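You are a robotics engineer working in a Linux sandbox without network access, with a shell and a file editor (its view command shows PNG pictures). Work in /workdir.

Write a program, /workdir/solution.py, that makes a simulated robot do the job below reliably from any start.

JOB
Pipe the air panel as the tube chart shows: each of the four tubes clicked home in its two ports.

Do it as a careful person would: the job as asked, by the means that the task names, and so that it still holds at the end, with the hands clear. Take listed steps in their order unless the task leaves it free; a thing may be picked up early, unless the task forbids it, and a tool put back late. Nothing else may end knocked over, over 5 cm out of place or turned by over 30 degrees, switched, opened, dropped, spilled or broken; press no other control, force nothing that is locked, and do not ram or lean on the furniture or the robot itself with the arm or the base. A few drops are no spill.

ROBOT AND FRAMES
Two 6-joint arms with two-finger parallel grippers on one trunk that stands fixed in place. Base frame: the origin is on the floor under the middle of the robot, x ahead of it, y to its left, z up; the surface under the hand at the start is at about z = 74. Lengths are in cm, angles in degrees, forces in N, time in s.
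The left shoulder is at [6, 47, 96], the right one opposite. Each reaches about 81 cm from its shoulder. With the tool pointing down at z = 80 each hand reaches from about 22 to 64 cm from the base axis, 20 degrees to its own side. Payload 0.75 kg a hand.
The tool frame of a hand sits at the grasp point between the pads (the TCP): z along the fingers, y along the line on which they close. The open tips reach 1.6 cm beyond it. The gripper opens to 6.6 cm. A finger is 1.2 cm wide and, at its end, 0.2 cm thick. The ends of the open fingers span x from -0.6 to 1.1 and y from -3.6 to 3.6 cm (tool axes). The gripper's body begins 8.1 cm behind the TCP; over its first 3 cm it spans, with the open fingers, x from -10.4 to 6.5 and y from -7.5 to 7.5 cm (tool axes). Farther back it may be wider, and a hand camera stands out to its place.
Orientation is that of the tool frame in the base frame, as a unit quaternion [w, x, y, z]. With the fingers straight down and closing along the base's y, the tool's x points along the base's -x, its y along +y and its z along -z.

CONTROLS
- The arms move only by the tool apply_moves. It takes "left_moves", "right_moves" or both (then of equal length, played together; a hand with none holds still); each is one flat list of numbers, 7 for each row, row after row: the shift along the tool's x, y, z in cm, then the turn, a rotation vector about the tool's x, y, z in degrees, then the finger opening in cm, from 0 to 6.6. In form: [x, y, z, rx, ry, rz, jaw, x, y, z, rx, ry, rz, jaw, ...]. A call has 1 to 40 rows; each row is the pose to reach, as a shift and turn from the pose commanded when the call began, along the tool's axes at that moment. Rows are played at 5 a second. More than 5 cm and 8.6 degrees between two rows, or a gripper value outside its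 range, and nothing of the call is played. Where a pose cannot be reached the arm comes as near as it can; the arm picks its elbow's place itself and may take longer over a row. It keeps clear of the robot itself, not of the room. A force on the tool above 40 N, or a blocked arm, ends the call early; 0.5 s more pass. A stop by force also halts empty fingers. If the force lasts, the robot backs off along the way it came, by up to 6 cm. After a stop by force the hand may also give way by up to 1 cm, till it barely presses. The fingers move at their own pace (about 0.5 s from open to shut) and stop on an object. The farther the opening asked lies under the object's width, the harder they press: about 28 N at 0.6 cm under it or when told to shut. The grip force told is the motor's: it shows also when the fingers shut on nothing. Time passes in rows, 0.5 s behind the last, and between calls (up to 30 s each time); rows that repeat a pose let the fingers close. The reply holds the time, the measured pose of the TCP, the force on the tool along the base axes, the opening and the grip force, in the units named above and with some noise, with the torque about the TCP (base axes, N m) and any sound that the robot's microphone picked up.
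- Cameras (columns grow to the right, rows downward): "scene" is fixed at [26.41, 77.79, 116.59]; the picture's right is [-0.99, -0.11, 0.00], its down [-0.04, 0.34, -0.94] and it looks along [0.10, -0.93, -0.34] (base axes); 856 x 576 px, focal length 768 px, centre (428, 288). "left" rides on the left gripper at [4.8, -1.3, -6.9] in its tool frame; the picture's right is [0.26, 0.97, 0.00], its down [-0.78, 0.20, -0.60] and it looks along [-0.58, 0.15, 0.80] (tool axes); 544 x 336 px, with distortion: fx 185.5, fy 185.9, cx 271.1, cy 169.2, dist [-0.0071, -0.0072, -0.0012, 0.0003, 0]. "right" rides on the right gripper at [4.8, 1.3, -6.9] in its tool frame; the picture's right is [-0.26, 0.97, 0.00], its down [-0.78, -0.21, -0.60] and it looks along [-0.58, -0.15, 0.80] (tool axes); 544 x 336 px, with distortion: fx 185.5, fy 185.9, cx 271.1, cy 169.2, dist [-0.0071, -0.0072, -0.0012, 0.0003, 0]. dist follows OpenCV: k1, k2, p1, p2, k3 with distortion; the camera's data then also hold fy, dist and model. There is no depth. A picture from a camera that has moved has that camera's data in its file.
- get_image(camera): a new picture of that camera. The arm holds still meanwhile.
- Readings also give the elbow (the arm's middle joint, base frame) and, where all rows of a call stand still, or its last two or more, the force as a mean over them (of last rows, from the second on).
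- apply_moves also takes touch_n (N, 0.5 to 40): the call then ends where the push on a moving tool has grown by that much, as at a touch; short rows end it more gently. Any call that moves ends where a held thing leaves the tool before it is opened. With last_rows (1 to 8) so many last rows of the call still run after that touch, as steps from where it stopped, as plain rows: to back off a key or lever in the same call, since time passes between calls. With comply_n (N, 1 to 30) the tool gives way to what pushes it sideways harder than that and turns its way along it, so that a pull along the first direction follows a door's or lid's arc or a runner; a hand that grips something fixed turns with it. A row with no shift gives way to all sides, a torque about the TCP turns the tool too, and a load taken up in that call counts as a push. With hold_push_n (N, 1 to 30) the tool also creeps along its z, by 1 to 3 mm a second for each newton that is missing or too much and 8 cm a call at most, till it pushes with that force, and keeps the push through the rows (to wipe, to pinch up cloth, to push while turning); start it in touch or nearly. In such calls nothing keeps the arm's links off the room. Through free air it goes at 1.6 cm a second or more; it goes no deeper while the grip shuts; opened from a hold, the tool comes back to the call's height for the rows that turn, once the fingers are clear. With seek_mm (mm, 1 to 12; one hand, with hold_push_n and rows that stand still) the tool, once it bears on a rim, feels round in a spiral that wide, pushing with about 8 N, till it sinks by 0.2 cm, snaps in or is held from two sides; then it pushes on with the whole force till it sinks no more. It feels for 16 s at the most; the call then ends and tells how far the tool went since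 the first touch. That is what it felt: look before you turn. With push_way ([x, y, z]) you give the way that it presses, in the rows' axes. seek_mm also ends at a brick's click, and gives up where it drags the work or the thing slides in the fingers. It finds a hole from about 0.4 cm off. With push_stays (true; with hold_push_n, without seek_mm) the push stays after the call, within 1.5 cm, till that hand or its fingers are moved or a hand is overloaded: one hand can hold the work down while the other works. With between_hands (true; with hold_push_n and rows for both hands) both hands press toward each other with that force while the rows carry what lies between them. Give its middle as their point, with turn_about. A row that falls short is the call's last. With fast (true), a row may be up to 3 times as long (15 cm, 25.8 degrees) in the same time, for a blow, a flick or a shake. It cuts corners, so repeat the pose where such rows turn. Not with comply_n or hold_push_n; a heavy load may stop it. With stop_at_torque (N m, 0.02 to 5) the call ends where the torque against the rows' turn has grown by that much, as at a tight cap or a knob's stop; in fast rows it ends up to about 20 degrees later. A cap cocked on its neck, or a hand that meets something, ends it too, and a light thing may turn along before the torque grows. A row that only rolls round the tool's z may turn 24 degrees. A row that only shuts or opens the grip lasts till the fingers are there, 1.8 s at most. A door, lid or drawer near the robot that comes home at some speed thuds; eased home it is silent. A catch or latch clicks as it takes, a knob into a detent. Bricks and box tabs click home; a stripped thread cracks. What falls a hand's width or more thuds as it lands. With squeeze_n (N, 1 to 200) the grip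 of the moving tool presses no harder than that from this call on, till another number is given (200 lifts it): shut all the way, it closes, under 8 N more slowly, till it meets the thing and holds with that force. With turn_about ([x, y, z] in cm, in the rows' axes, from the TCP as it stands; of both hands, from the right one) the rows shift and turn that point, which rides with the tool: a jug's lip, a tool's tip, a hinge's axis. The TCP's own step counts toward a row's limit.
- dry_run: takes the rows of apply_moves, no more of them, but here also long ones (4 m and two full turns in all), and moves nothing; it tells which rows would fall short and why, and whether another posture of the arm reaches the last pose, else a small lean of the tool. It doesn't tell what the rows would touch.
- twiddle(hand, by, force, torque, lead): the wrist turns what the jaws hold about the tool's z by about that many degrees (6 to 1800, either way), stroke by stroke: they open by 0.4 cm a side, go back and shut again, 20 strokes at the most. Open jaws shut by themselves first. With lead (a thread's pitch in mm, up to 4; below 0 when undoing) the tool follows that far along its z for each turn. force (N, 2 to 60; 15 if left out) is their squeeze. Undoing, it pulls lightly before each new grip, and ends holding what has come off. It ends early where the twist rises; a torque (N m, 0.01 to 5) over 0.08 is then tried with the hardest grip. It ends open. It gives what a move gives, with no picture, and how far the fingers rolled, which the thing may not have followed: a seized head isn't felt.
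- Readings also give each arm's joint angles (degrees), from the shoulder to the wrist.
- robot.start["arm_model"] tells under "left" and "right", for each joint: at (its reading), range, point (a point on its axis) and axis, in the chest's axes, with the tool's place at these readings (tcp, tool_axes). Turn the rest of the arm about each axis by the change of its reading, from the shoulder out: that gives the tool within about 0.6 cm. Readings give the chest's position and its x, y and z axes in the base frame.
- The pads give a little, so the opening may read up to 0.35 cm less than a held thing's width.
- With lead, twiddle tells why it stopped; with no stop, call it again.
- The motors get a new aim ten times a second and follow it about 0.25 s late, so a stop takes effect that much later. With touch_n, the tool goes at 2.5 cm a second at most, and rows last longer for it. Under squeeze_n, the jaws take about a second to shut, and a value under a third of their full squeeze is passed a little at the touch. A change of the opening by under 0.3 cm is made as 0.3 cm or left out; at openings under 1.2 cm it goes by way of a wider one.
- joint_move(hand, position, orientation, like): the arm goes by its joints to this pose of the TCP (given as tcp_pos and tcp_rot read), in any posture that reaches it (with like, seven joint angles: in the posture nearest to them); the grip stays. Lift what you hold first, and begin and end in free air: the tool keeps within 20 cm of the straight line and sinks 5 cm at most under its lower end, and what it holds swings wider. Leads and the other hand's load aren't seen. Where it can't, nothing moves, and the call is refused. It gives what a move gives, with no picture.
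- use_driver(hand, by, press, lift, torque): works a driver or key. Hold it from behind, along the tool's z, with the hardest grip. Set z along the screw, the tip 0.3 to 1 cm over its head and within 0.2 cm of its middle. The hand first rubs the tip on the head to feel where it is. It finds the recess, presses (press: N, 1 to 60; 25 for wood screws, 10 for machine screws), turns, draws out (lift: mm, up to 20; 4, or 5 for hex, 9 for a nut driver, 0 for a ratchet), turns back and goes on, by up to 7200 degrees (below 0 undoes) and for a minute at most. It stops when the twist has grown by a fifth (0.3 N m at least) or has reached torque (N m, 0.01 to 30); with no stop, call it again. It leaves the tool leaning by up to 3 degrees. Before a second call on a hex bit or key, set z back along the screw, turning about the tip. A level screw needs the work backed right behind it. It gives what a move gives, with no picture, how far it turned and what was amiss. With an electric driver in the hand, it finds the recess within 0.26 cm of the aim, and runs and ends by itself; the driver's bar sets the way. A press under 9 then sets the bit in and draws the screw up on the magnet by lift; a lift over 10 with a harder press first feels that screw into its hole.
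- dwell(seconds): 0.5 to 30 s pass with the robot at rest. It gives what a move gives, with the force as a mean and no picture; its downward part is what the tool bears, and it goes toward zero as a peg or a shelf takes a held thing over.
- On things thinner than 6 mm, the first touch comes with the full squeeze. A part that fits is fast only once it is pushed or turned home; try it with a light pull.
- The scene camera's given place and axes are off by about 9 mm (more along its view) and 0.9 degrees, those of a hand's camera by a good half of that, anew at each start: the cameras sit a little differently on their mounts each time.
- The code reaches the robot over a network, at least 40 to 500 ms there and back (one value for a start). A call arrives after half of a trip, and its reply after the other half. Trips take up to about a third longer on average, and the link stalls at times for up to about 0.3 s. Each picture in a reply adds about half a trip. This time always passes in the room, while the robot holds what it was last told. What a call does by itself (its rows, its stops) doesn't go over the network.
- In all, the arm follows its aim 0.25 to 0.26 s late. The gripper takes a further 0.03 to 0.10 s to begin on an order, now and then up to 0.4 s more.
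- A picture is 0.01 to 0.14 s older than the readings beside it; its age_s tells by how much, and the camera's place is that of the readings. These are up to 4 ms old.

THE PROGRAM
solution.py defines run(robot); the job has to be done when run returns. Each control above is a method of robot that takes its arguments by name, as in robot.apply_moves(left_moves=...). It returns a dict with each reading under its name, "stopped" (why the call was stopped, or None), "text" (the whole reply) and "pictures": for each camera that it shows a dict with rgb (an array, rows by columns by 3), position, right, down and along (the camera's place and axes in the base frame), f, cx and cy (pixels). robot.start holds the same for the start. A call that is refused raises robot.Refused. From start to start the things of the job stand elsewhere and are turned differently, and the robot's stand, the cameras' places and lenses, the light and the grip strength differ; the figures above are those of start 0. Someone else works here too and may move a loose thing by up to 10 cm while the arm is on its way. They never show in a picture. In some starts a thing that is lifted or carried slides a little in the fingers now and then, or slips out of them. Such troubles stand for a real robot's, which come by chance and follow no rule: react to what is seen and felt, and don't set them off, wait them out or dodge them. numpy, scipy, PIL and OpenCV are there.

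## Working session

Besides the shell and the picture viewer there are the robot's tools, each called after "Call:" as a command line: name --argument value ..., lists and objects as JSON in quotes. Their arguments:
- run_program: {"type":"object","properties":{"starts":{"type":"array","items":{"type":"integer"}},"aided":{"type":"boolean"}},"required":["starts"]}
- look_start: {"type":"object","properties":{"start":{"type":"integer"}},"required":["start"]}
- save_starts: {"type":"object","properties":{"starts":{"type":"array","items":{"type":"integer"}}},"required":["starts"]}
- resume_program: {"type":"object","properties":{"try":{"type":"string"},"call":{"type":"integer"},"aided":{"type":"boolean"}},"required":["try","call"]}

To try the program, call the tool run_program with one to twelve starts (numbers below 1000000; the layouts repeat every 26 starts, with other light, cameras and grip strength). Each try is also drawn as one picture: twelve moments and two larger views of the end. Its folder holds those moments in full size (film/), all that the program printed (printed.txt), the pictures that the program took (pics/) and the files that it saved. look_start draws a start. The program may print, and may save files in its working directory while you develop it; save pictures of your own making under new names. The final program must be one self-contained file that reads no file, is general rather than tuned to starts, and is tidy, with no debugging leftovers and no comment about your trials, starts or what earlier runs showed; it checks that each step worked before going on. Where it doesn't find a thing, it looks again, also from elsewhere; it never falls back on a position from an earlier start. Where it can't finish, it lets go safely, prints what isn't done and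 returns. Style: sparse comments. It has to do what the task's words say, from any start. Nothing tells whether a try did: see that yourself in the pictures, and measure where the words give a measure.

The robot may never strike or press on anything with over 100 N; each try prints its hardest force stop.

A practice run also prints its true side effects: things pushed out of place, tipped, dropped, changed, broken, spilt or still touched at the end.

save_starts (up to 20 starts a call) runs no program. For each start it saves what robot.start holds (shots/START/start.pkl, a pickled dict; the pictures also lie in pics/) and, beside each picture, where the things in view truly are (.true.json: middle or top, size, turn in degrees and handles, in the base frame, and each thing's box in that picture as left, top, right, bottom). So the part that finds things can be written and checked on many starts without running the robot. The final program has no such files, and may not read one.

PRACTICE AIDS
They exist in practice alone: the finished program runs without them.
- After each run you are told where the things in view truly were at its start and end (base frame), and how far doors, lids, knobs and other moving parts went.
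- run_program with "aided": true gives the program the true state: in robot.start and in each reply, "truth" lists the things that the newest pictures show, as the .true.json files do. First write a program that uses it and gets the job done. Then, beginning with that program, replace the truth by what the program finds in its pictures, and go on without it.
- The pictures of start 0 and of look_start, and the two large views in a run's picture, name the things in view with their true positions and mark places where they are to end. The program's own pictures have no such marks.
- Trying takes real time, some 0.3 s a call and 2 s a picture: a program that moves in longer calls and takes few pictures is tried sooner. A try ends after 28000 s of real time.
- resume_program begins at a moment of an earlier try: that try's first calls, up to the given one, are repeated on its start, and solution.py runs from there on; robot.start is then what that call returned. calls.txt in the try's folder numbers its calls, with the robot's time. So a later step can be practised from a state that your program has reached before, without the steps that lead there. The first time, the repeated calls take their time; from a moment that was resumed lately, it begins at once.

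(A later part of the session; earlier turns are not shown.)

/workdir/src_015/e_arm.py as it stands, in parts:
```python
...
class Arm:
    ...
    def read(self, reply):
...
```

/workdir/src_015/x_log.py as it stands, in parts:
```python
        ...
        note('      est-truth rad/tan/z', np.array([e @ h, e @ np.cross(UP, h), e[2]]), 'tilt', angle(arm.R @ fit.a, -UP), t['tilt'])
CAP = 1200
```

```bash
cd /workdir && cat src/i_job.py
```

```text
FINGER_HEEL = np.array([0.82, 0, 1.64])
# Ahead, aside (cm) and push (N).
NUDGES = [(0, 0, 5), (-0.15, 0, 5), (0.15, 0, 5), (0, 0.1, 6), (0, -0.1, 6), (0, 0, 8)]
SURVEYS = [(30, 16, 102, 0, 0), (34, 24, 100, 35, 0), (30, 17, 100, 0, 20), (26, 22, 98, -20, 0)]


class Job:
    def __init__(self, robot):
        self.robot, self.rng = robot, np.random.default_rng(0)
        self.arms = [Arm(robot, side) for side in ('left', 'right')]
        self.panel, self.clicked = None, set()
        self.presses, self.shifts = collections.Counter(), collections.Counter()

    def locate(self):
        """Finds the panel, and the errors of all three cameras."""
        scene = View(self.robot.start['pictures']['scene'])
        views = [View(self.robot.start['pictures'][arm.side]) for arm in self.arms]
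        for arm, view in zip(self.arms, views):
            arm.calibrate([(view, arm.opening)])
        for _ in range(4):
            self.panel, self.scene_error = find_panel(scene, self.rng)
            if self.panel:
                break
            for arm in self.arms:
                arm.play(route(arm, [self.aside(arm)]))
            scene, views = View(self.robot.get_image(camera='scene')['pictures']['scene']), None
        else:
            raise Trouble('the panel was not found')
        self.planner = Planner(self.panel, self.arms, scene.p)
        shifts = []
        for variant in range(len(SURVEYS)):
            if variant or not views:
                self.overlook(variant)
                views = [arm.picture() for arm in self.arms]
            for arm, view in zip(self.arms, views):
                probe = copy.copy(arm)
                probe.spread = arm.spread + np.diag([0] * 6 + [2, 2, 0])
                if probe.register(probe.place(view), self.panel, self.rng) >= 30:
                    shifts.append((probe.p - arm.p) * [1, 1, 0])
            if shifts:
                self.panel.origin -= np.mean(shifts, 0)
                self.scene_error[:3] -= np.mean(shifts, 0)
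                break
        for arm, view in zip(self.arms, views):
            good = arm.register(arm.place(view), self.panel, self.rng)
            note('init', arm.side, good, arm.p - arm.read_p)
        note('panel', self.panel.origin, np.degrees(self.panel.R[1, 0]), self.scene_error)
        return [scene.moved(self.scene_error), *views]

    def scene(self):
        return View(self.robot.get_image(camera='scene')['pictures']['scene']).moved(self.scene_error)

    def look(self, arm):
        view = arm.picture()
        p = arm.p  # DEV
        good = arm.register(view, self.panel, self.rng)
        note('  look', arm.side, good, arm.p - p)
        return view

    def travel(self, arm, arrivals, heights, tubes):
        """Goes by the safest of several paths: up, away from the panel, across, and through one of these lists of stops."""
        paths, shifts = [], [np.zeros(3)]
        if arm.p[2] < 95:
            shifts += [np.array([min(self.panel.origin[0] - 17 - arm.p[0], -3), 0, 0]), -9 * unit(arm.R[:, 2] * [1, 1, 0])]
        for height, shift, stops in itertools.product(heights, shifts, arrivals):
            low, high = (arm.p + UP * max(z - arm.p[2], 0) for z in (85.5, height))
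            over = stops[0][0] + UP * max(height - stops[0][0][2], 0)
            poses = route(arm, [(low, arm.R), (low + shift, arm.R), (high + shift, arm.R), (over, stops[0][1]), *stops])
            if poses:
                paths.append((self.planner.path_cost(arm, poses, tubes), poses))
        paths.sort(key=lambda path: path[0])
        if not paths:
            raise Trouble('out of reach')
        note('  path', np.array([path[0] for path in paths[:6]]), len(paths[0][1]))
        arm.play(next((poses for cost, poses in paths if cost < paths[0][0] + 10 and arm.can(poses)), paths[0][1]))

    def aside(self, arm):
        return np.array([26.0, -36 * arm.sign, 112]), tool_axes(20 * arm.sign, 0)

    def overlook(self, variant):
        """Takes both hands up over the bench, open."""
        x, y, z, azimuth, lean = SURVEYS[variant % len(SURVEYS)]
        for arm in sorted(self.arms, key=lambda a: a.p[2]):
            pose = np.array([x, 0.5 * self.panel.origin[1] - y * arm.sign, z]), tool_axes(azimuth * arm.sign, lean)
            for _ in range(3):
                try:
                    self.travel(arm, [[pose]], (94, 99), self.planner.tubes())
                    if arm.jaw < 6.6:
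                        arm.grip(6.6, 1)
                    break
                except Trouble as trouble:
                    note('!!!! trouble overlook', trouble)
                    self.withdraw(arm)
            if not arm.aim_known:
                arm.restate_aim()

    def survey(self, variant):
        self.overlook(variant)
        return [self.scene()] + [self.look(arm) for arm in self.arms]

    def inspect(self, views):
        """Checks that the plugs still stand in their ports."""
        for port, colour in list(self.panel.filled.items()):
            plug = self.panel.seated(port, colour)
            X = np.array([plug.at(t) for t in np.linspace(-0.9, 0.7, 6)])
            shares = [{c: sample(view.share(c), view.project(X)).mean() for c in CHART} for view in views if view.shows(X).all()]
            fit = plug.fitted(views, firmness([0.15, 0.15, 0.5], 4), (4, 3, 2, 2))
            note('  seat', port, np.array([s[colour] for s in shares]), np.array([sum(s.values()) for s in shares]), fit.c - plug.c, fit.agreed)
            if any(sum(s.values()) < 0.3 for s in shares) and not any(s[colour] > 0.7 for s in shares):
                note('!!!! trouble gone', port)
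                del self.panel.filled[port]
                self.clicked -= set(CHART[colour])

    def priorities(self, views, loose):
        """For each tube, how long piping it and shifting it should wait.

        A begun tube goes first, then one that lies across the panel, then those whose ports lie behind the others.
        A tube that another lies on waits till that one is off."""
        whole = [colour for colour in loose if not self.panel.ports(colour, True)]
        pipe = {colour: (colour in whole) * (20 * (whole != list(loose)) + 15 * any(c in loose for c in GOES_BEFORE[colour])) for colour in loose}
        shift = {colour: wait + 3 * self.shifts[colour] for colour, wait in pipe.items()}
        for colour in whole:
            if self.shifts[colour] < 3 and (len(loose[colour]) < 2 or any(self.panel.local(p.c)[0] > PLATE[0] + 1 for p in loose[colour])):
                pipe[colour], shift[colour] = pipe[colour] + 25, 20 * (whole != list(loose)) - 10
        votes = covers(self.panel, views)
        pairs = [(a, b) for (a, b), n in votes.items() if {a, b} <= set(whole) and n >= votes[b, a] and self.shifts[b] < 3]
        for under, over in pairs * 2:
            shift[over] = min(shift[over], shift[under])
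        for under in {under for under, _ in pairs}:
            pipe[under], shift[under] = pipe[under] + 25, shift[under] + 25
        note('prio', pipe, shift, dict(votes))
        return pipe, shift

    def choose(self, views):
        """The best next thing to do with a loose plug, and whether all loose plugs were seen."""
        missing = {colour: len(self.panel.ports(colour, False)) for colour in CHART}
        loose = {colour: find_plugs(self.panel, views, colour, self.rng)[:n] for colour, n in missing.items() if n}
        for colour, plugs in loose.items(): note('found', colour, *[(p.c, p.a, round(p.cover, 2)) for p in plugs])  # DEV
        self.planner.update(views, loose)
        self.all_seen = all(len(plugs) == missing[colour] for colour, plugs in loose.items())
        pipe, shift = self.priorities(views, loose)
        options = [(pipe[c], self.planner.direct, c) for c in loose] + [(shift[c] + 3, self.planner.relays, c) for c in loose]
        plans = []
        for wait, ways, colour in sorted(options, key=lambda option: option[0]):
            if all(plan.cost > wait + (5 if ways == self.planner.relays else 1) for plan in plans):
                plans += [plan._replace(cost=plan.cost + wait) for plan in ways(loose[colour])]
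        for plan in sorted(plans, key=lambda plan: plan.cost)[:30]:
            p, R = grip_pose(plan.plug, plan.slant, plan.side, BITE)
            if plan.arm.can(route(plan.arm, [(p + [-0.7, 0, 6], R), (p - [0.7, 0, 0], R)]) or [plan.arm.aim]):
                return plan
        return None

    def pick(self, arm, plug, slant, side):
        """Takes a plug by its body and lifts it."""
        bite, way = self.planner.bite(plug, slant, side), approach(slant)
        p, R = grip_pose(plug, slant, side, bite)
        arm.jaw = 4.0
        self.travel(arm, [[(p - 5.5 * R @ way, R)]], (93, 99), self.planner.tubes(plug.colour, plug))
        level = plug.c[2]
        for spread in (1.3, 0.6, 0.6, 0.6, 0.6):
            plug = find_again(plug, self.look(arm), self.rng, spread)
            if plug is None:
                raise Trouble('the plug is not where it was')
            p, R = grip_pose(plug, slant, side, bite)
            off = R.T @ (p - arm.p) - 2.2 * way
            note('  plug', plug.c, plug.a, plug.cover, 'off', off, np.degrees(rotvec(R @ arm.R.T)))
            if np.linalg.norm(off) < 0.8 and np.linalg.norm(rotvec(R @ arm.R.T)) < 0.1:
                break
            if not self.planner.allows(arm, p + max(level - plug.c[2], 0) * UP, R):
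                raise Trouble('the plug cannot be taken this way')
            arm.jaw = GAPE
            arm.steer(p - 2.2 * R @ way, R)
        else:
            raise Trouble('the hand did not settle at the plug')
        point, way = grip_point(slant, bite), R @ way
        if abs(off[1]) > 0.2:
            arm.creep(point, plug.c - 1.9 * way)
        arm.steer(p - 0.5 * way, R)
        note('  down', arm.at(point) - plug.c)
        if (plug.c - arm.at(point)) @ way > 1.1:
            raise Trouble('something is in the way of the fingers')
        if bite < BITE:
            arm.creep(point, plug.c + 0.05 * UP, 2.0)
        else:
            arm.creep(point, plug.c)
        note('  down', arm.at(point) - plug.c, arm.force)
        arm.grip(0)
        note('  grip', arm.opening)
        if not 1.1 < arm.opening < 1.6:
            raise Trouble('the fingers missed the plug')
        arm.held = Plug(plug.colour, arm.R.T @ (plug.c - arm.p) * [1, 0, 1], arm.R.T @ plug.a * [1, 0, 1])
        arm.steer(arm.p - way + 2 * UP, arm.R)
        self.check_hold(arm, [self.look(arm)], False)

    def check_hold(self, arm, views, steady=True):
        """Brings the knowledge of how the plug lies in the hand up to date; steady, it has hardly moved since the last look."""
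        if arm.opening < 1.0:
            arm.held = None
            raise Trouble('the plug left the fingers')
        held, views = arm.held, [arm.on_held(view) for view in views]
        wide, reaches = firmness([0.5, 0.05, 0.5], [2, 10, 2]), (9, 6, 4, 3, 2, 2)
        free = held.fitted(views[:1], wide, reaches)
        if free.cover < 0.55:
            slid = [Plug(held.colour, held.at(along), rot([0, turn, 0]) @ held.a).fitted(views[:1], wide, reaches)
                    for along in (-1, 0, 1) for turn in (-0.45, 0, 0.45)]
            free = max([free] + slid, key=lambda f: f.cover + 0.15 * (f is free))
        if free.cover < 0.22:
            raise Trouble('the plug is not well held')
        # The hand's own camera tells little of how far off the plug is and how it slants.
        shift, turn = (0.1, 3.5) if steady else (0.25, 5)
        sight = unit(free.c - views[0].p)
        starts = (held, Plug(held.colour, free.c - (free.c - held.c) @ sight * sight, held.a), free)
        fits = [start.fitted(views, firmness([shift, 0.05, shift], [1.5, turn, 1.5]), (4, 3, 2, 2, 2), (0.15, 1.5)[:len(views)]) for start in starts]
        arm.held = fit = max(fits, key=lambda f: f.agreed[0] + 1.5 * sum(f.agreed[1:])
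                             - min(((f.c - held.c) @ sight / shift) ** 2 + ((f.slant() - held.slant()) / turn) ** 2, 25))
        fit.spread = 0.1 if sum(fit.agreed[1:]) >= 14 else 0.2
        note('  held', fit.c, fit.slant(), fit.agreed, 'free', free.c, free.slant(), free.cover, arm.opening)
        dev_truth(self, arm, arm.held)  # DEV

    def hoist(self, arm):
        """Lifts a loose tube by its held plug till it hangs free."""
        way = unit(arm.R @ arm.held.a * [1, 1, 0])
        for back in (1, 0.6, 0.3, 0, -0.4):
            poses = route(arm, [(np.r_[(arm.p - back * b * way)[:2], z], arm.R) for b, z in ((3, 88), (10, 99), (15, HANG))])
            if poses and arm.can(poses):
                note('  hoist', back)
                arm.play(poses)
                return self.check_hold(arm, [self.look(arm)], False)

    def lay(self, arm):
        """Lays the held plug on the table, and a loose tube straight behind it."""
        cost, stops = self.planner.rest(arm, arm.held, arm.p)
        if stops is None:
            raise Trouble('there is no place to lay the plug')
        p, R = stops[-1][0] - 2.3 * UP, stops[-1][1]
        note('lay', cost, p, R @ arm.held.a)
        self.planner.used.append(p)
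        self.travel(arm, [stops], (max(stops[0][0][2], 85), 90)[:1 + (len(stops) == 1)], self.planner.tubes(arm.held.colour))
        self.look(arm)
        arm.steer(p, R)
        arm.release(GAPE)
        self.withdraw(arm)

    def insert(self, arm, port):
        """Feels the held plug's stem into the port, as far as it goes without force."""
        cost, azimuth = self.planner.place(arm, arm.held, port)
        note('insert', port, azimuth, cost)
        if azimuth is None:
            raise Trouble('the port cannot be reached with this grip')
        mouth, tries, turns = self.panel.port(port), [], 0
        p, R = upright_pose(arm.held, azimuth, mouth + 2.5 * UP)
        gates = [[(p - back * heading(azimuth) + rise * UP, R), (p + 1.5 * UP, R), (p, R)] for back, rise in ((7, 2.5), (13, 3.5))]
        self.travel(arm, gates, (85, 91), self.planner.tubes(arm.held.colour))
        while len(tries) < 8 and turns < 9:
            self.check_hold(arm, [self.look(arm), self.scene()], turns + len(tries) > 0)
            held, tip = arm.held, arm.held.at(TIP)
            slide = held.c - grip_point(held.slant(), BITE)
            along, bite = slide @ held.a, BITE + slide @ np.cross(np.eye(3)[1], held.a)
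            tilt = angle(arm.R @ held.a, -UP)
            note('  tip', arm.at(tip) - mouth, 'tilt', tilt, 'along', along, 'bite', bite)
            if not (36 < held.slant() < 84 and -0.7 < along < 0.9 and bite > 0.3 - held.spread):
                raise Trouble('the plug has slid in the fingers')
            if not self.planner.allows(arm, *upright_pose(held, azimuth, mouth - UP), port):
                raise Trouble('the port cannot be reached with this grip')
            if arm.at(tip)[2] > MOUTH + 1.9 or tilt > 3 + 0.5 * turns:
                arm.steer(*upright_pose(held, azimuth, mouth + 1.1 * UP))
                turns += 1
                continue
            spot = next_spot(tries, azimuth, held.spread)
            note('  spot', spot @ heading(azimuth), spot @ heading(azimuth + 90))
            self.peck(arm, tip, mouth + spot, azimuth)
            off = arm.at(tip) - mouth
            tries.append((off, -1.05 < off[2] < -0.1))
            if -1.2 < off[2] < -0.55:
                self.check_hold(arm, [self.look(arm), self.scene()])
                tip = arm.held.at(TIP)
                off = arm.at(tip) - mouth
                note('  in', off, angle(arm.R @ arm.held.a, -UP))
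                if off[2] < -0.55 and np.linalg.norm(off[:2]) < (0.55 if off[2] > -1 else 0.3):
                    return
            arm.creep(tip, np.r_[arm.at(tip)[:2], MOUTH + 0.6])
        raise Trouble('the stem did not go in')

    def peck(self, arm, tip, spot, azimuth):
        """Lowers the stem's tip on a spot and nudges it about under a light push, for as long as it sinks."""
        for near in (0.06, 0.07, 0.09, 0.12):
            off = arm.at(tip) - spot
            if np.linalg.norm(off[:2]) < near and 0.05 < off[2] < 0.55:
                break
            arm.creep(tip, spot + (0.3 + 0.3 * min(np.linalg.norm(off[:2]), 1)) * UP)
            note('    at', arm.at(tip) - spot)
        arm.creep(tip, spot - 0.05 * UP, 2.5)
        centre, k = arm.at(tip), 0
        note('   peck', centre - spot, arm.force)
        for _ in range(12):
            depth = MOUTH - centre[2]
            if depth > 0.88 or k >= (2 if depth > 0.66 else 3 if depth < 0.03 else len(NUDGES)):
                break
            ahead, aside, force = NUDGES[k]
            arm.creep(tip, centre + ahead * heading(azimuth) + aside * heading(azimuth + 90) - 0.15 * (depth > 0.2) * UP, force)
            note('    in', arm.at(tip) - spot, arm.force, k)
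            centre, k = (arm.at(tip), 0) if arm.at(tip)[2] < centre[2] - 0.1 else (centre, k + 1)

    def standing(self, arm, port, colour):
        """The plug in the port as the hand's camera shows it between the open fingers, or None."""
        view, home = self.look(arm), self.panel.seated(port, colour)
        fits = [Plug(colour, home.at(-rise), -UP).fitted([view], firmness([0.2, 0.2, 0.6], 6)) for rise in (0, 0.6)]
        fit = max(fits, key=lambda f: f.cover)
        note('  stands', fit.c - home.c, fit.a, fit.cover)
        return fit if fit.cover > 0.3 and np.linalg.norm((fit.at(TIP) - home.c)[:2]) < 0.6 else None

    def click(self, arm, port, colour):
        """Shuts the fingers loosely round the tube and presses on the plug's shoulder till it snaps home."""
        self.presses[port] += 1
        goal = self.panel.port(port, HOME + BODY_HALF + 0.4) + 0.08 * unit(arm.R[:, 2] * [1, 1, 0])
        for attempt in range(4):
            arm.steer(goal + 0.9 * UP - arm.R @ FINGER_HEEL, arm.R)
            plug = self.standing(arm, port, colour)
            if plug is None:
                raise Trouble('the plug does not stand in the port')
            self.panel.filled[port] = colour
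            if attempt and plug.c[2] < HOME + 0.15:
                return self.clicked.add(port)
            shoulder = np.r_[goal[:2], max(plug.c[2], HOME + 0.3) + BODY_HALF]
            for _ in range(4):
                off = shoulder + 0.55 * UP - arm.at(FINGER_HEEL)
                note('  heel', off)
                if np.linalg.norm(off[:2]) < 0.13 and off[2] < 0.25:
                    break
                arm.creep(FINGER_HEEL, shoulder + 0.55 * UP)
            arm.grip(0.55, 3)
            arm.creep(FINGER_HEEL, shoulder, 3.0)
            for force in (10, 17, 22, 26, 29):
                if arm.snapped or arm.at(FINGER_HEEL)[2] < goal[2] - 1.2:
                    break
                arm.creep(FINGER_HEEL, np.r_[goal[:2], arm.at(FINGER_HEEL)[2]], force)
                note('  press', force, arm.at(FINGER_HEEL) - goal, arm.force, arm.opening)
            arm.creep(FINGER_HEEL, arm.at(FINGER_HEEL) + 0.3 * UP)
            arm.grip(GAPE)
            if arm.snapped:
                self.standing(arm, port, colour)  # DEV
                return self.clicked.add(port)
        raise Trouble('the plug did not click')

    def press_again(self, port):
        """Goes back to a plug that stands in its port but is not known to be home."""
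        colour = self.panel.filled[port]
        held = in_grip(colour, SLANTS[0])
        (_, azimuth), arm = min(((self.planner.place(arm, held, port), arm) for arm in self.arms), key=lambda way: way[0][0])
        note('==== again', port, arm.side, azimuth)
        if azimuth is None:
            self.presses[port] += 1
            return
        self.make_room(arm)
        p, R = upright_pose(held, azimuth, self.panel.port(port) + 1.5 * UP)
        arm.jaw, arm.snapped = GAPE, False
        self.travel(arm, [[(p - 12 * heading(azimuth) + 3 * UP, R), (p - 4 * heading(azimuth), R)]], (93, 99), self.planner.tubes())
        self.look(arm)
        self.click(arm, port, colour)
        self.withdraw(arm)

    def make_room(self, arm):
        other = self.arms[arm is self.arms[0]]
        self.travel(other, [[self.aside(other)]], (99,), self.planner.tubes())

    def withdraw(self, arm):
        """Draws the open fingers off whatever they stand round."""
        back = -arm.R @ approach(SLANTS[0])
        try:
            arm.play(route(arm, [(arm.p + 4 * back + UP, arm.R), (arm.p + 7 * back + 3 * UP, arm.R)])
                     or route(arm, [(arm.p + 3 * back + UP, arm.R)]) or route(arm, [(arm.p + 4 * UP, arm.R)]))
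        except Trouble as trouble:
            note('!!!! trouble withdraw', trouble)

    def pipe(self, plan):
        arm, colour = plan.arm, plan.plug.colour
        note('==== pipe', arm.side, colour, plan.plug.c, plan.slant, plan.side, plan.port, plan.cost)
        self.make_room(arm)
        self.pick(arm, plan.plug, plan.slant, plan.side)
        if plan.port is None:
            self.shifts[colour] += 1
            if not self.panel.ports(colour, True):
                self.hoist(arm)
            return self.lay(arm)
        arm.snapped = False
        self.insert(arm, plan.port)
        arm.creep(np.zeros(3), arm.p, 1.0)
        arm.release(GAPE)
        self.click(arm, plan.port, colour)
        self.withdraw(arm)

    def recover(self):
        """Lays down what a hand holds, and frees the fingers."""
        for arm in self.arms:
            for step in (self.lay, lambda a: a.release(GAPE), self.withdraw):
                try:
                    if arm.held and arm.opening > 1.0 if step == self.lay else arm.p[2] < 95 or arm.jaw < GAPE:
                        step(arm)
                except Trouble as trouble:
                    note('!!!! trouble recover', trouble)

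    def work(self):
        views, looks = self.locate(), 0
        for _ in range(60):
            if self.robot.t > CAP: break  # DEV
            self.inspect(views)
            plan = self.choose(views)
            unsure = [port for port in self.panel.filled if port not in self.clicked and self.presses[port] < 4]
            if not unsure and (len(self.panel.filled) == len(PORTS) or plan is None and looks >= 2 * len(SURVEYS)):
                break
            if not unsure and (plan is None or looks < 2 and (plan.cost > 15 or not self.all_seen)):
                looks += 1
                views = self.survey(looks) + views[1:3]
                continue
            try:
                self.press_again(unsure[0]) if unsure else self.pipe(plan)
            except Trouble as trouble:
                note('!!!! trouble', trouble)
                if unsure:
                    self.presses[unsure[0]] += 1
                else:
                    self.planner.failures.append(plan)
                self.recover()
            views, looks = self.survey(0), 0
        print('not clicked:', [name for name in PORTS if name not in self.clicked])
```

```bash
cd /workdir && sed -i 's/^CAP = 1200/CAP = 1600/' src/x_log.py && ./mk.sh main.py && python3 -c "import ast;ast.parse(open('solution.py').read())" && cat src/e_arm.py src/h_plan.py
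```

```text
def finger(opening, side):
    """Corners of a finger's outer part, in the tool frame."""
    y = opening / 2
    return np.array([[x, side * (y + d), 1.64] for x in (-0.16, 0.82) for d in (0, 0.18)]
                    + [[x, side * (y + d), -3.0] for x in (-1.81, 1.76) for d in (0.45, 2.18)])


def finger_root(opening, side):
    y = opening / 2
    return np.array([[x, side * (y + d), z] for x, z, ds in ((-1.8, -3, (0.45, 2.2)), (1.8, -3, (0.45, 2.2)), (-3.1, -6.5, (0.6, 3.3)),
                                                             (2.5, -4.4, (0.55, 2.9)), (2.9, -5.4, (0.6, 3.2)), (2.4, -6.5, (0.6, 3.3))) for d in ds])


class Arm:
    """One arm: its kinematics, its moves, and where its tool truly is (p, R)."""
    JOINTS = [0, 1, 3, 4, 5, 6]
    STIFFNESS = np.array([150.0, 250, 235, 55, 80, 15])

    def __init__(self, robot, side):
        self.robot, self.side = robot, side
        start = robot.start
        model = start['arm_model'][side]
        self.sign = 1 if side == 'right' else -1
        points = np.array(model['point']) @ np.array(start['chest axes']) + start['chest position']
        self.shoulder = points[1]
        self.upper = np.linalg.norm(points[3] - points[1])
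        self.fore = np.linalg.norm(points[5] - points[3])
        self.hand = np.linalg.norm(np.subtract(model['tcp'], model['point'][5]))
        arm = points[3] - points[1]
        self.kink = np.degrees(np.arctan2(arm @ heading(self.sign * model['at'][0]), arm[2])) - model['at'][1]
        self.limits = np.array(model['range'])[self.JOINTS]
        self.error = np.zeros(9)
        self.spread = np.diag(np.r_[np.radians([0.6, 0.8, 1.2, 2.5, 2.5, 3.0]), 0.6, 0.6, 0.6] ** 2)
        # Middle and half width of the band, in degrees, within which friction holds each of the three big joints.
        self.band = np.array([[0, 0.35], [-0.5, 0.8], [0.2, 0.45]])
        self.band_spread = np.tile(np.diag([0.35, 0.12]) ** 2, (3, 1, 1))
        self.load, self.snapped, self.held, self.aim_known = np.zeros(6), False, None, True
        self.q = np.array(start[side + '_joint angles'])[self.JOINTS]
        self.read(start)
        self.aim, self.jaw = (self.read_p, self.read_R), self.opening
        view = View(start['pictures'][side])
        self.told_mount = self.mount = (self.read_R.T @ (view.p - self.read_p), self.read_R.T @ view.R)

    def forward(self, q):
        """Tool place, tool axes, and the joints' points and axes."""
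        s = self.sign
        a = np.radians(q * [s, 1, 1, s, 1, s])
        Y = np.eye(3)[1]
        R1 = rot(UP * a[0])
        elbow = self.shoulder + R1 @ rot(Y * (a[1] + np.radians(self.kink))) @ UP * self.upper
        R3 = R1 @ rot(Y * (a[1] + a[2]))
        wrist = elbow + R3[:, 2] * self.fore
        R4 = R3 @ rot(UP * a[3])
        R = R4 @ rot(Y * a[4]) @ rot(UP * a[5])
        points = np.array([self.shoulder, self.shoulder, elbow, wrist, wrist, wrist])
        axes = np.array([s * UP, R1[:, 1], R1[:, 1], s * R3[:, 2], R4[:, 1], s * R[:, 2]])
        return wrist + self.hand * R[:, 2], R, points, axes

    def inverse(self, p, R):
        """Joint angles with the wrist bent as at the start, or None out of reach."""
        d = p - self.hand * R[:, 2] - self.shoulder
        span, u, f = np.linalg.norm(d), self.upper, self.fore
        if not 15 < span < u + f:
            return None
        turn = np.arctan2(d[1], d[0])
        slope = np.arctan2(np.hypot(d[0], d[1]), d[2])
        upper = slope - np.arccos((u * u + span * span - f * f) / (2 * u * span))
        fore = slope + np.arccos((f * f + span * span - u * u) / (2 * f * span))
        W = (rot(UP * turn) @ rot([0, fore, 0])).T @ R
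        wrist = [np.arctan2(W[1, 2], W[0, 2]), np.arccos(np.clip(W[2, 2], -1, 1)), np.arctan2(W[2, 1], -W[2, 0])]
        q2 = np.degrees(upper) - self.kink
        s = self.sign
        return np.array([s * np.degrees(turn), q2, np.degrees(fore) - q2, *np.degrees(wrist) * [s, 1, s]])

    def slack(self, q):
        """Degrees to the nearest joint limit or to a straight elbow or wrist."""
        if q is None:
            return -90.0
        return min(np.min(q - self.limits[:, 0]), np.min(self.limits[:, 1] - q), (q[2] - self.kink - 10) / 2, q[4] - 10)

    def lever(self, q, point):
        """Shift and turn of a point on the tool for each part of the arm's error."""
        _, _, points, axes = self.forward(q)
        return np.block([[np.cross(axes, point - points).T, np.eye(3)], [axes.T, np.zeros((3, 3))]])

    def read(self, reply):
        q = np.array(reply[self.side + '_joint angles'])[self.JOINTS]
        travel = np.abs(q - self.q)
        travel = np.minimum(travel + 0.3 * travel.max(), 50)
        self.spread += np.diag(np.r_[np.radians([0.04, 0.05, 0.06, 0.2, 0.2, 0.2]) ** 2 * (travel + 0.3), [2e-4 * travel.max()] * 3])
        self.band_spread[:, 0, 0] += 0.002 * (travel.max() + 1)
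        self.snapped |= 'snap' in reply['text']
        self.q = q
        self.read_p = np.array(reply[self.side + '_tcp_pos'], float)
        self.read_R = Rotation.from_quat(np.roll(reply[self.side + '_tcp_rot'], -1)).as_matrix()
        self.opening = reply[self.side + '_opening']
        self.force = np.array(reply[self.side + '_ft_force'])
        self.settle()

    def settle(self):
        e = self.lever(self.q, self.read_p) @ self.error
        self.p, self.R = self.read_p + e[:3], rot(e[3:]) @ self.read_R

    def as_read(self, p, R):
        """The reading at which the tool truly has this pose."""
        q = self.inverse(p, R)
        e = self.lever(self.q if q is None else q, p) @ self.error
        return p - e[:3], rot(-e[3:]) @ R

    def reach(self, p, R):
        return self.inverse(*self.as_read(p, R))

    def at(self, point):
        return self.p + self.R @ point

    def rows(self, poses):
        p0, R0 = self.aim
        rows = [np.r_[R0.T @ (p - p0), np.degrees(rotvec(R0.T @ R)), self.jaw] for p, R in poses]
        return {self.side + '_moves': np.concatenate(rows).tolist()}

    def can(self, poses):
        """Whether the robot finds these poses in reach and clear of itself."""
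        try:
            return 'fall short' not in self.robot.dry_run(**self.rows(poses[::-1][::len(poses) // 40 + 1][::-1]))['text']
        except self.robot.Refused:
            return True

    def play(self, poses):
        """Commands these poses, given as readings, row by row."""
        self.load = np.zeros(6)
        for first in range(0, len(poses), 40):
            chunk = poses[first:first + 40]
            try:
                reply = self.robot.apply_moves(**self.rows(chunk))
            except self.robot.Refused as refusal:
                raise Trouble(str(refusal))
            self.read(reply)
            if extra(reply): note('   ', extra(reply))  # DEV
            self.aim = chunk[-1]
            if reply['stopped'] or 'out of reach' in reply['text']:
                self.aim, self.aim_known = (self.read_p, self.read_R), False
                raise Trouble(reply['stopped'] or 'out of reach')

    def restate_aim(self):
        """After a move that fell short, tells the robot anew which pose it is to hold."""
        p, R = self.aim
        try:
            reply = self.robot.joint_move(hand=self.side, position=p.tolist(), like=np.insert(self.q, 2, 0).tolist(),
                                          orientation=np.roll(Rotation.from_matrix(R).as_quat(), 1).tolist())
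        except self.robot.Refused as refusal:
            note('restate refused', refusal)
            return
        self.read(reply)
        note('restate', extra(reply), self.read_p - p)
        self.aim_known = not reply['stopped']

    def drive(self, turn, load):
        """Turns the joints by these angles, making up for their friction, and then commands the load beyond."""
        q, now = self.inverse(self.read_p, self.read_R), self.inverse(*self.aim)
        if q is None or now is None:
            raise Trouble('out of reach')
        side = np.clip(np.where(np.abs(turn) > 0.06, turn, turn + load)[:3] / 0.06, -1, 1)
        edge = np.r_[q[:3] + self.band[:, 0] + side * self.band[:, 1], (now - self.load)[3:]]
        if self.slack(edge + turn + load) < -4:
            raise Trouble('out of reach')
        start = edge + self.load * load.any()
        n = 4 + int(max(np.abs(turn).max() / 2, np.abs(edge - now).max()))
        path = [now + t * (start - now) for t in (0.6, 0.9)]
        path += list(path[-1] + (1 - np.linspace(1, 0, n + 1)[1:, None] ** 2) * (start + turn - path[-1]))
        path += [path[-1] + t * (edge + load - start) for t in ((0.5, 0.85, 1, 1) if load.any() else (0,))]
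        self.play([self.forward(joints)[:2] for joints in path])
        self.load = load
        reached = self.inverse(self.read_p, self.read_R)
        for j in np.flatnonzero((np.abs(side) == 1) & (reached is not None and not load.any())):
            h, spread = np.array([1, side[j]]), self.band_spread[j]
            gain = spread @ h / (h @ spread @ h + 0.1 ** 2)
            self.band[j] += gain * np.clip(path[-1][j] - reached[j] - h @ self.band[j], -0.8, 0.8)
            self.band_spread[j] = spread - np.outer(gain, h @ spread)

    def steer(self, p, R):
        """A short move to a true pose."""
        q, goal = self.inverse(self.read_p, self.read_R), self.reach(p, R)
        if q is None or self.slack(goal) < -3:
            raise Trouble('out of reach')
        self.drive(goal - q, np.zeros(6))

    def creep(self, point, goal, press=0.0):
        """Takes a point of the tool to a goal close by with the big joints alone; it presses down there with this force."""
        lever = self.lever(self.q, self.at(point))[:3, :6]
        turn = np.r_[np.linalg.solve(lever[:, :3], goal - self.at(point)), 0, 0, 0]
        self.drive(np.degrees(turn), np.degrees(lever[2] * -0.01 * press / self.STIFFNESS))

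    def grip(self, jaw, rows=2):
        self.jaw, load = jaw, self.load
        self.play([self.aim] * rows)
        self.load = load

    def release(self, jaw):
        self.held = None
        self.grip(jaw)

    def picture(self):
        """A view from the hand's camera, placed by the best knowledge of the arm."""
        return self.place(View(self.robot.get_image(camera=self.side)['pictures'][self.side]))

    def place(self, view):
        view.p, view.R = self.p + self.R @ self.mount[0], self.R @ self.mount[1]
        view.hidden = self.finger_mask(self.in_tool(view), (-1, 1))
        return view

    def finger_mask(self, local, sides):
        mask = np.zeros(local.light.shape, np.uint8)
        for side in sides:
            for corners in (finger(self.opening, side), finger_root(self.opening, side)):
                cv2.fillConvexPoly(mask, cv2.convexHull(np.round(local.project(corners) * 4).astype(np.int32)), 1, shift=2)
        return mask.astype(np.float32)

    def in_tool(self, view):
        local = copy.copy(view)
        local.p, local.R = self.R.T @ (view.p - self.p), self.R.T @ view.R
        return local

    def on_held(self, view):
        """A view in the tool frame, with what may hide a held plug masked."""
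        local = self.in_tool(view)
        local.hidden = self.finger_mask(local, (np.sign(local.p[1]),) if abs(local.p[1]) > 0.7 else ())
        return local

    def calibrate(self, shots):
        """Finds the camera's true place on the hand from the fingers' outlines; shots are (view, opening)."""
        e, prior = np.zeros(6), firmness(0.4, 0.35)
        for reach in (22, 14, 8, 4, 3, 3):
            rows, offsets = [], []
            for view, opening in shots:
                local = copy.copy(view)
                local.p, local.R = self.told_mount
                local = local.moved(e)
                for side in (-1, 1):
                    X, n = local.outline(finger(opening, side), 3.0)
                    offset, before, behind = find_edges(255 - view.light, local.project(X), n, reach)
                    ok = (X[:, 2] > -2.4) & (before > 160) & (255 - behind > 1.4 * (255 - before) + 10)
                    g = local.slopes(X, n)
                    rows.append(np.hstack([-g, np.cross(g, X - local.p)])[ok])
                    offsets.append(offset[ok])
            A, d, step = np.vstack(rows), np.concatenate(offsets), np.zeros(6)
            for _ in range(5):
                w = 0.5 / (1 + ((d - A @ step) / (0.3 * reach)) ** 2) ** 2
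                step = np.linalg.solve(A.T @ (A * w[:, None]) + prior, A.T @ (w * d) - prior @ e)
            e = e + step
        self.mount = (self.told_mount[0] + e[:3], rot(e[3:]) @ self.told_mount[1])
        return int(np.sum(np.abs(d - A @ step) < 0.7))

    def register(self, view, panel, rng):
        """Corrects the arm's error by the panel in the picture. Tells how many edge points agreed."""
        H = self.lever(self.q, view.p)
        cov = H @ self.spread @ H.T + np.linalg.inv(firmness(0.03, 0.1))
        e, info, good = panel.register(view, 1.5 * cov, rng)
        if good >= 30:
            weight = np.linalg.inv(1.5 * cov)
            gain = 1.5 * self.spread @ H.T @ weight
            left = np.linalg.inv(info + weight)
            self.error = self.error + gain @ e
            self.spread = self.spread + gain @ (left / 1.5 - cov) @ gain.T
            self.settle()
            self.place(view)
        return good


SLANTS, ROLLS = (52, 60, 68, 76), (0, -15, 15, -30, 30, -50, 50, -75, 75, -105, 105, -140, 140)
BITE, GAPE = 0.75, 2.6
# How far from its port a half-piped tube ends, the length between a tube's plugs, and the height at which a tube hangs free.
TAIL, SPAN, HANG = 19.5, 31.5, 109.0
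GOES_BEFORE = {'red': (), 'green': ('red',), 'blue': ('red',), 'yellow': ('red', 'blue')}
Plan = collections.namedtuple('Plan', 'cost arm plug slant side port')


def in_grip(colour, slant):
    return Plug(colour, grip_point(slant, BITE), [np.sin(np.radians(slant)), 0, np.cos(np.radians(slant))])


class Planner:
    """Weighs the ways to take a plug and to stand it in a port; the lower the cost, the safer the way."""

    def __init__(self, panel, arms, eye):
        self.panel, self.arms, self.eye = panel, arms, eye
        self.shapes = {arm: hand_points(arm, GAPE) for arm in arms}
        self.failures, self.used = [], []
        self.update([], {})

    def update(self, views, loose):
        """Takes in a survey: its pictures, and the loose plugs of each colour."""
        self.views, self.places, self.bows = views, {}, {}
        for colour in CHART:
            ends = [self.panel.seated(name, colour) for name in self.panel.ports(colour, True)]
            if ends:
                self.bows[colour] = arch(*(ends + loose.get(colour, []) + ends)[:2])

    def tubes(self, colour=None, free=None, own=None):
        """The standing tubes. That of this colour counts only away from the plug that is to be free, or as given."""
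        bows = [bow for c, bow in self.bows.items() if c != colour]
        own = self.bows.get(colour) if own is None else own
        if free is not None and own is not None:
            bows.append(own[np.linalg.norm((own - free.c) * [1, 1, 0.3], axis=1) > 5])
        return cKDTree(np.vstack([np.zeros((1, 3))] + bows))

    def hazards(self, arm, poses, tubes, spare=None):
        """For each pose: the hand's least gap beyond its margins, and the cost of all that it comes too near."""
        points, margin = self.shapes[arm]
        X = np.array([p + points @ R.T for p, R in poses])
        tips = points[:, 2] > 0.5
        gap = (clearance(self.panel, X + 0.5 * tips[:, None] * UP, spare) - np.where(tips, 0.1, margin)).min(1)
        tangle = np.maximum(2.2 - tubes.query(X, distance_upper_bound=3)[0], 0).sum(1)
        stand = np.maximum(np.minimum(19 - X[..., 0], 89 - X[..., 2]), 0).max(1)
        return gap, 4 * np.maximum(0.3 - gap, 0) + 0.1 * tangle + 1.5 * stand

    def pose_cost(self, arm, p, R, back, tubes, spare=None):
        slack = arm.slack(arm.reach(p - 0.5 * UP, R))
        slack = min(slack, arm.slack(arm.reach(p + back, R))) if slack > 3 else slack
        if slack <= 3:
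            return np.inf
        gap, cost = self.hazards(arm, [(p, R)], tubes, spare)
        return np.inf if gap[0] < -0.2 else 8 / slack + cost[0]

    def allows(self, arm, p, R, spare=None):
        """Whether a pose near a planned one will still do."""
        return arm.slack(arm.reach(p, R)) > 0.5 and self.hazards(arm, [(p + 0.4 * UP, R)], self.tubes(), spare)[0][0] > -0.7

    def path_cost(self, arm, poses, tubes):
        gap, cost = self.hazards(arm, poses, tubes)
        cost += 0.03 + 10 * np.maximum(-0.5 - gap, 0)
        if arm.held:
            X = np.array([[p + R @ arm.held.at(t) for t in (-BODY_HALF, TIP)] for p, R in poses])
            cost += 3 * np.maximum(1.2 - np.minimum(clearance(self.panel, X), tubes.query(X)[0]), 0).max(1)
            for name in self.panel.ports(arm.held.colour, True):
                cost += 2 * np.maximum(np.linalg.norm(X[:, 0] - self.panel.port(name, HOME + 3), axis=1) - 22, 0)
        return cost.sum()

    def bite(self, plug, slant, side):
        """How far the fingers' tips can pass the plug's axis."""
        p, R = grip_pose(plug, slant, side, BITE)
        tips = np.vstack([finger(GAPE - 0.5, s)[:4] for s in (-1, 1)])
        return BITE + min(clearance(self.panel, p + tips @ R.T).min() - 0.05, 0)

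    def grips(self, arm, plug, slants, rolls, tubes):
        """(cost, slant, side) for each way in which the arm can take the plug."""
        down = unit(plug.a[2] * plug.a - UP + [1e-3, 0, 0])
        for roll, slant in itertools.product(rolls, slants):
            side = rot(plug.a * np.radians(roll)) @ down
            bite = self.bite(plug, slant, side)
            if bite > 0.38:
                p, R = grip_pose(plug, slant, side, bite)
                cost = self.pose_cost(arm, p, R, -6 * R @ approach(slant), tubes)
                if cost < np.inf:
                    yield cost + 5 * (BITE - bite) + abs(roll) / 50 + (slant - SLANTS[0]) / 20, slant, side

    def place(self, arm, held, port):
        """The cost of the best azimuth at which to stand a held plug in a port, and that azimuth."""
        mouth, here, best = self.panel.port(port), self.panel.seated(port, held.colour), (np.inf, None)
        bows = [arch(self.panel.seated(name, held.colour), here) for name in self.panel.ports(held.colour, True)]
        tubes = self.tubes(held.colour, here, *bows[:1]) if bows else self.tubes(held.colour)
        for azimuth in range(-110, 111, 5):
            p, R = upright_pose(held, azimuth, mouth - UP)
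            cost = self.pose_cost(arm, p, R, 6 * UP - 4 * heading(azimuth), tubes, port)
            if cost < best[0]:
                cost += np.clip((angle(heading(azimuth), (self.eye - mouth) * [1, 1, 0]) - 85) / 10, 0, 2.5)
                cost += 0.1 * max(32 - arm.reach(p, R)[4], 0) + (abs(azimuth) / 90) ** 2
                best = min(best, (cost, azimuth), key=lambda way: way[0])
        return best

    def place_cost(self, arm, colour, slant, port):
        if (arm, slant, port) not in self.places:
            self.places[arm, slant, port] = self.place(arm, in_grip(colour, slant), port)[0]
        return self.places[arm, slant, port]

    def prospect(self, plug, port):
        """What it would cost to take a plug from this place to the port."""
        tubes = self.tubes(plug.colour)
        return min([10] + [cost + self.place_cost(arm, plug.colour, slant, port) for arm in self.arms
                           for cost, slant, _ in self.grips(arm, plug, SLANTS[:3], (0, -30, 30), tubes)])

    def crowding(self, plug):
        """The cost of other tubes that lie on the plug or where the fingers go."""
        side = unit(np.cross(UP, plug.a))
        X = np.array([plug.at(t) + y * side + z * UP for t in (-0.6, 0, 0.6, 1.2) for y, z in
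                      ((-1.6, -0.4), (-1.1, -0.4), (0, 0.8), (1.1, -0.4), (1.6, -0.4))])
        others = [np.max([sample(view.share(c), view.project(X)) for c in CHART if c != plug.colour], 0)[view.shows(X)]
                  for view in self.views]
        return 15 * min((seen.mean() for seen in others if len(seen) > 15), default=0)

    def setbacks(self, arm, plug, slant, side):
        return sum(1 + (past.arm is arm) * (1.5 + (past.slant == slant) + (past.side @ side > 0.98)) for past in self.failures
                   if past.plug.colour == plug.colour and np.linalg.norm(past.plug.c - plug.c) < 3)

    def tail_cost(self, tail, first, second):
        """What the second plug will cost once the tube stands in the first port: it comes to lean on its stem."""
        foot = self.panel.port(first, TABLE + 1.5)
        way = unit((tail.c - foot) * [1, 1, 0] - [3, 0, 0])
        return np.mean([self.prospect(Plug(tail.colour, foot + TAIL * rot(UP * turn / 4) @ way, rot(UP * turn) @ way - 0.5 * UP), second)
                        for turn in (-0.6, 0, 0.6)])

    def direct(self, plugs):
        """The ways to seat one of these plugs, which are of one tube."""
        plans = []
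        for plug in plugs:
            ports, tubes = self.panel.ports(plug.colour, False), self.tubes(plug.colour, plug)
            grips = [(arm, *grip) for arm in self.arms for grip in self.grips(arm, plug, SLANTS, ROLLS, tubes)]
            for port in ports if grips else ():
                base = self.crowding(plug) + 2 * max(0.8 - plug.cover, 0)
                for other in set(ports) - {port}:
                    base += 1.5 * (PORTS[port][0] > 0) + min([7] + [self.tail_cost(t, port, other) for t in plugs if t is not plug])
                    base -= min([8] + [self.place_cost(arm, plug.colour, SLANTS[0], other) for arm in self.arms])
                plans += [Plan(base + cost + self.place_cost(arm, plug.colour, slant, port) + self.setbacks(arm, plug, slant, side),
                               arm, plug, slant, side, port) for arm, cost, slant, side in grips]
        return [plan for plan in plans if plan.cost < np.inf]

    def lanes(self, colour):
        """(cost, plug) for the places at which a loose tube, straight behind that plug, is out of the others' way."""
        grid = self.panel.world(np.mgrid[-32:4:0.5, -36:30:0.5, 0:1].reshape(3, -1).T + (TABLE + 0.4) * UP)
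        middles = self.panel.world(np.mgrid[-28:-6:1.5, -21:22:3, 0:1].reshape(3, -1).T + (TABLE + BODY_R) * UP)
        ways = np.array([heading(h) for h in range(50, 131, 10)])
        X = (middles[:, None, None] + ways[:, None] * np.linspace(-0.5, 0.5, 22)[:, None] * SPAN).reshape(-1, 22, 3)
        P = self.panel.local(X)
        cost = np.maximum(27 - X[..., 0], 0).max(1) ** 2 / 4 + np.maximum(P[..., 0] + 8, 0).max(1) ** 2 / 2
        cost += np.maximum(np.abs(P[..., 1] + 1) - 26, 0).max(1)
        for other in set(CHART) - {colour}:
            seen = np.max([sample(view.share(other), view.project(grid)) * view.shows(grid) for view in self.views], 0) > 0.5
            if seen.any():
                gap = cKDTree(grid[seen]).query(X)[0]
                cost += (8 if other in GOES_BEFORE[colour] else 2) * np.clip((3 - gap.min(1)) / 2.2, 0, 1)
                cost += 1.5 * np.clip((3.5 - gap[:, [0, -1]]) / 2, 0, 1).sum(1)
        found, (first, second) = [], CHART[colour]
        for k in np.argsort(cost)[:30]:
            a, b = (Plug(colour, X[k, i], X[k, i] - X[k, 10]) for i in (0, -1))
            ease = min(min(self.prospect(plug, first), self.prospect(plug, second)) for plug in (a, b))
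            found += [(cost[k] + ease / 2, a), (cost[k] + ease / 2, b)]
        return found

    def spots(self, colour):
        """(cost, plug) for the places at which the loose end of a half-piped tube can lie."""
        centre, free = self.panel.port(*self.panel.ports(colour, True), TABLE + BODY_R), self.panel.ports(colour, False)[0]
        targets = [(Plug(colour, centre + TAIL * heading(bearing), heading(bearing + turn)), abs(turn) / 25)
                   for bearing in range(110, 251, 10) for turn in (-25, 0, 25)]
        return [(cost + self.crowding(t) + self.prospect(t, free), t) for t, cost in targets if clearance(self.panel, t.c + 4 * UP) > 3.6]

    def rest(self, arm, held, start):
        """The cost of the best place on the table at which to lay a held plug, and the tool's stops on the way down to it."""
        colour, best = held.colour, (np.inf, None)
        hangs = not self.panel.ports(colour, True)
        if colour not in self.places:
            self.places[colour] = sorted((self.lanes if hangs else self.spots)(colour), key=lambda place: place[0])
        tubes = self.tubes(colour)
        for cost, target in self.places[colour]:
            if cost < best[0]:
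                R = grip_pose(target, held.slant(), -UP, BITE)[1]
                p = target.c + 0.4 * UP - R @ held.c
                descent = ((20, HANG - 3 - p[2]), (19, 25), (9, 15), (3, 7)) if hangs else ()
                stops = [(p - back * target.a + rise * UP, R) for back, rise in (*descent, (0, 2.5))]
                cost += self.pose_cost(arm, p, R, 6 * UP, tubes) + np.linalg.norm(p - start) / 60
                cost += sum(2 for c in self.used if np.linalg.norm(c - p) < 4)
                if cost < best[0] and all(arm.slack(arm.reach(*stop)) > 2 for stop in stops):
                    best = (cost, stops)
        return best

    def relays(self, plugs):
        """The ways to lay one of these plugs where it is easier to take."""
        plans = []
        for arm, plug, slant in itertools.product(self.arms, plugs, (52, 65, 78, 90, 105)):
            grips = list(self.grips(arm, plug, [slant], ROLLS, self.tubes(plug.colour, plug)))
            base = self.crowding(plug) + self.rest(arm, in_grip(plug.colour, slant), plug.c)[0] if grips else 0
            plans += [Plan(base + cost + self.setbacks(arm, plug, slant, side), arm, plug, slant, side, None) for cost, _, side in grips]
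        return [plan for plan in plans if plan.cost < np.inf]


def next_spot(tries, azimuth, spread):
    """Where, beside the port's reckoned middle, the hole most likely is; tries are (place, whether the tip was caught there)."""
    u, v = (g.ravel() for g in np.meshgrid(np.linspace(-0.5, 0.5, 21), np.linspace(-0.25, 0.25, 11)))
    spots = np.outer(u, heading(azimuth)) + np.outer(v, heading(azimuth + 90))

    def catch(X):
        return np.exp(-(np.linalg.norm((spots[:, None] - X)[..., :2], axis=-1) / 0.16) ** 3)

    chance = (1 + (u / spread) ** 2 / 4 + (v / 0.07) ** 2 / 4) ** -3
    for place, caught in tries:
        chance *= 0.2 + catch(place)[:, 0] if caught else 1 - 0.6 * catch(place)[:, 0]
    return spots[np.argmax(chance @ catch(spots))]
```

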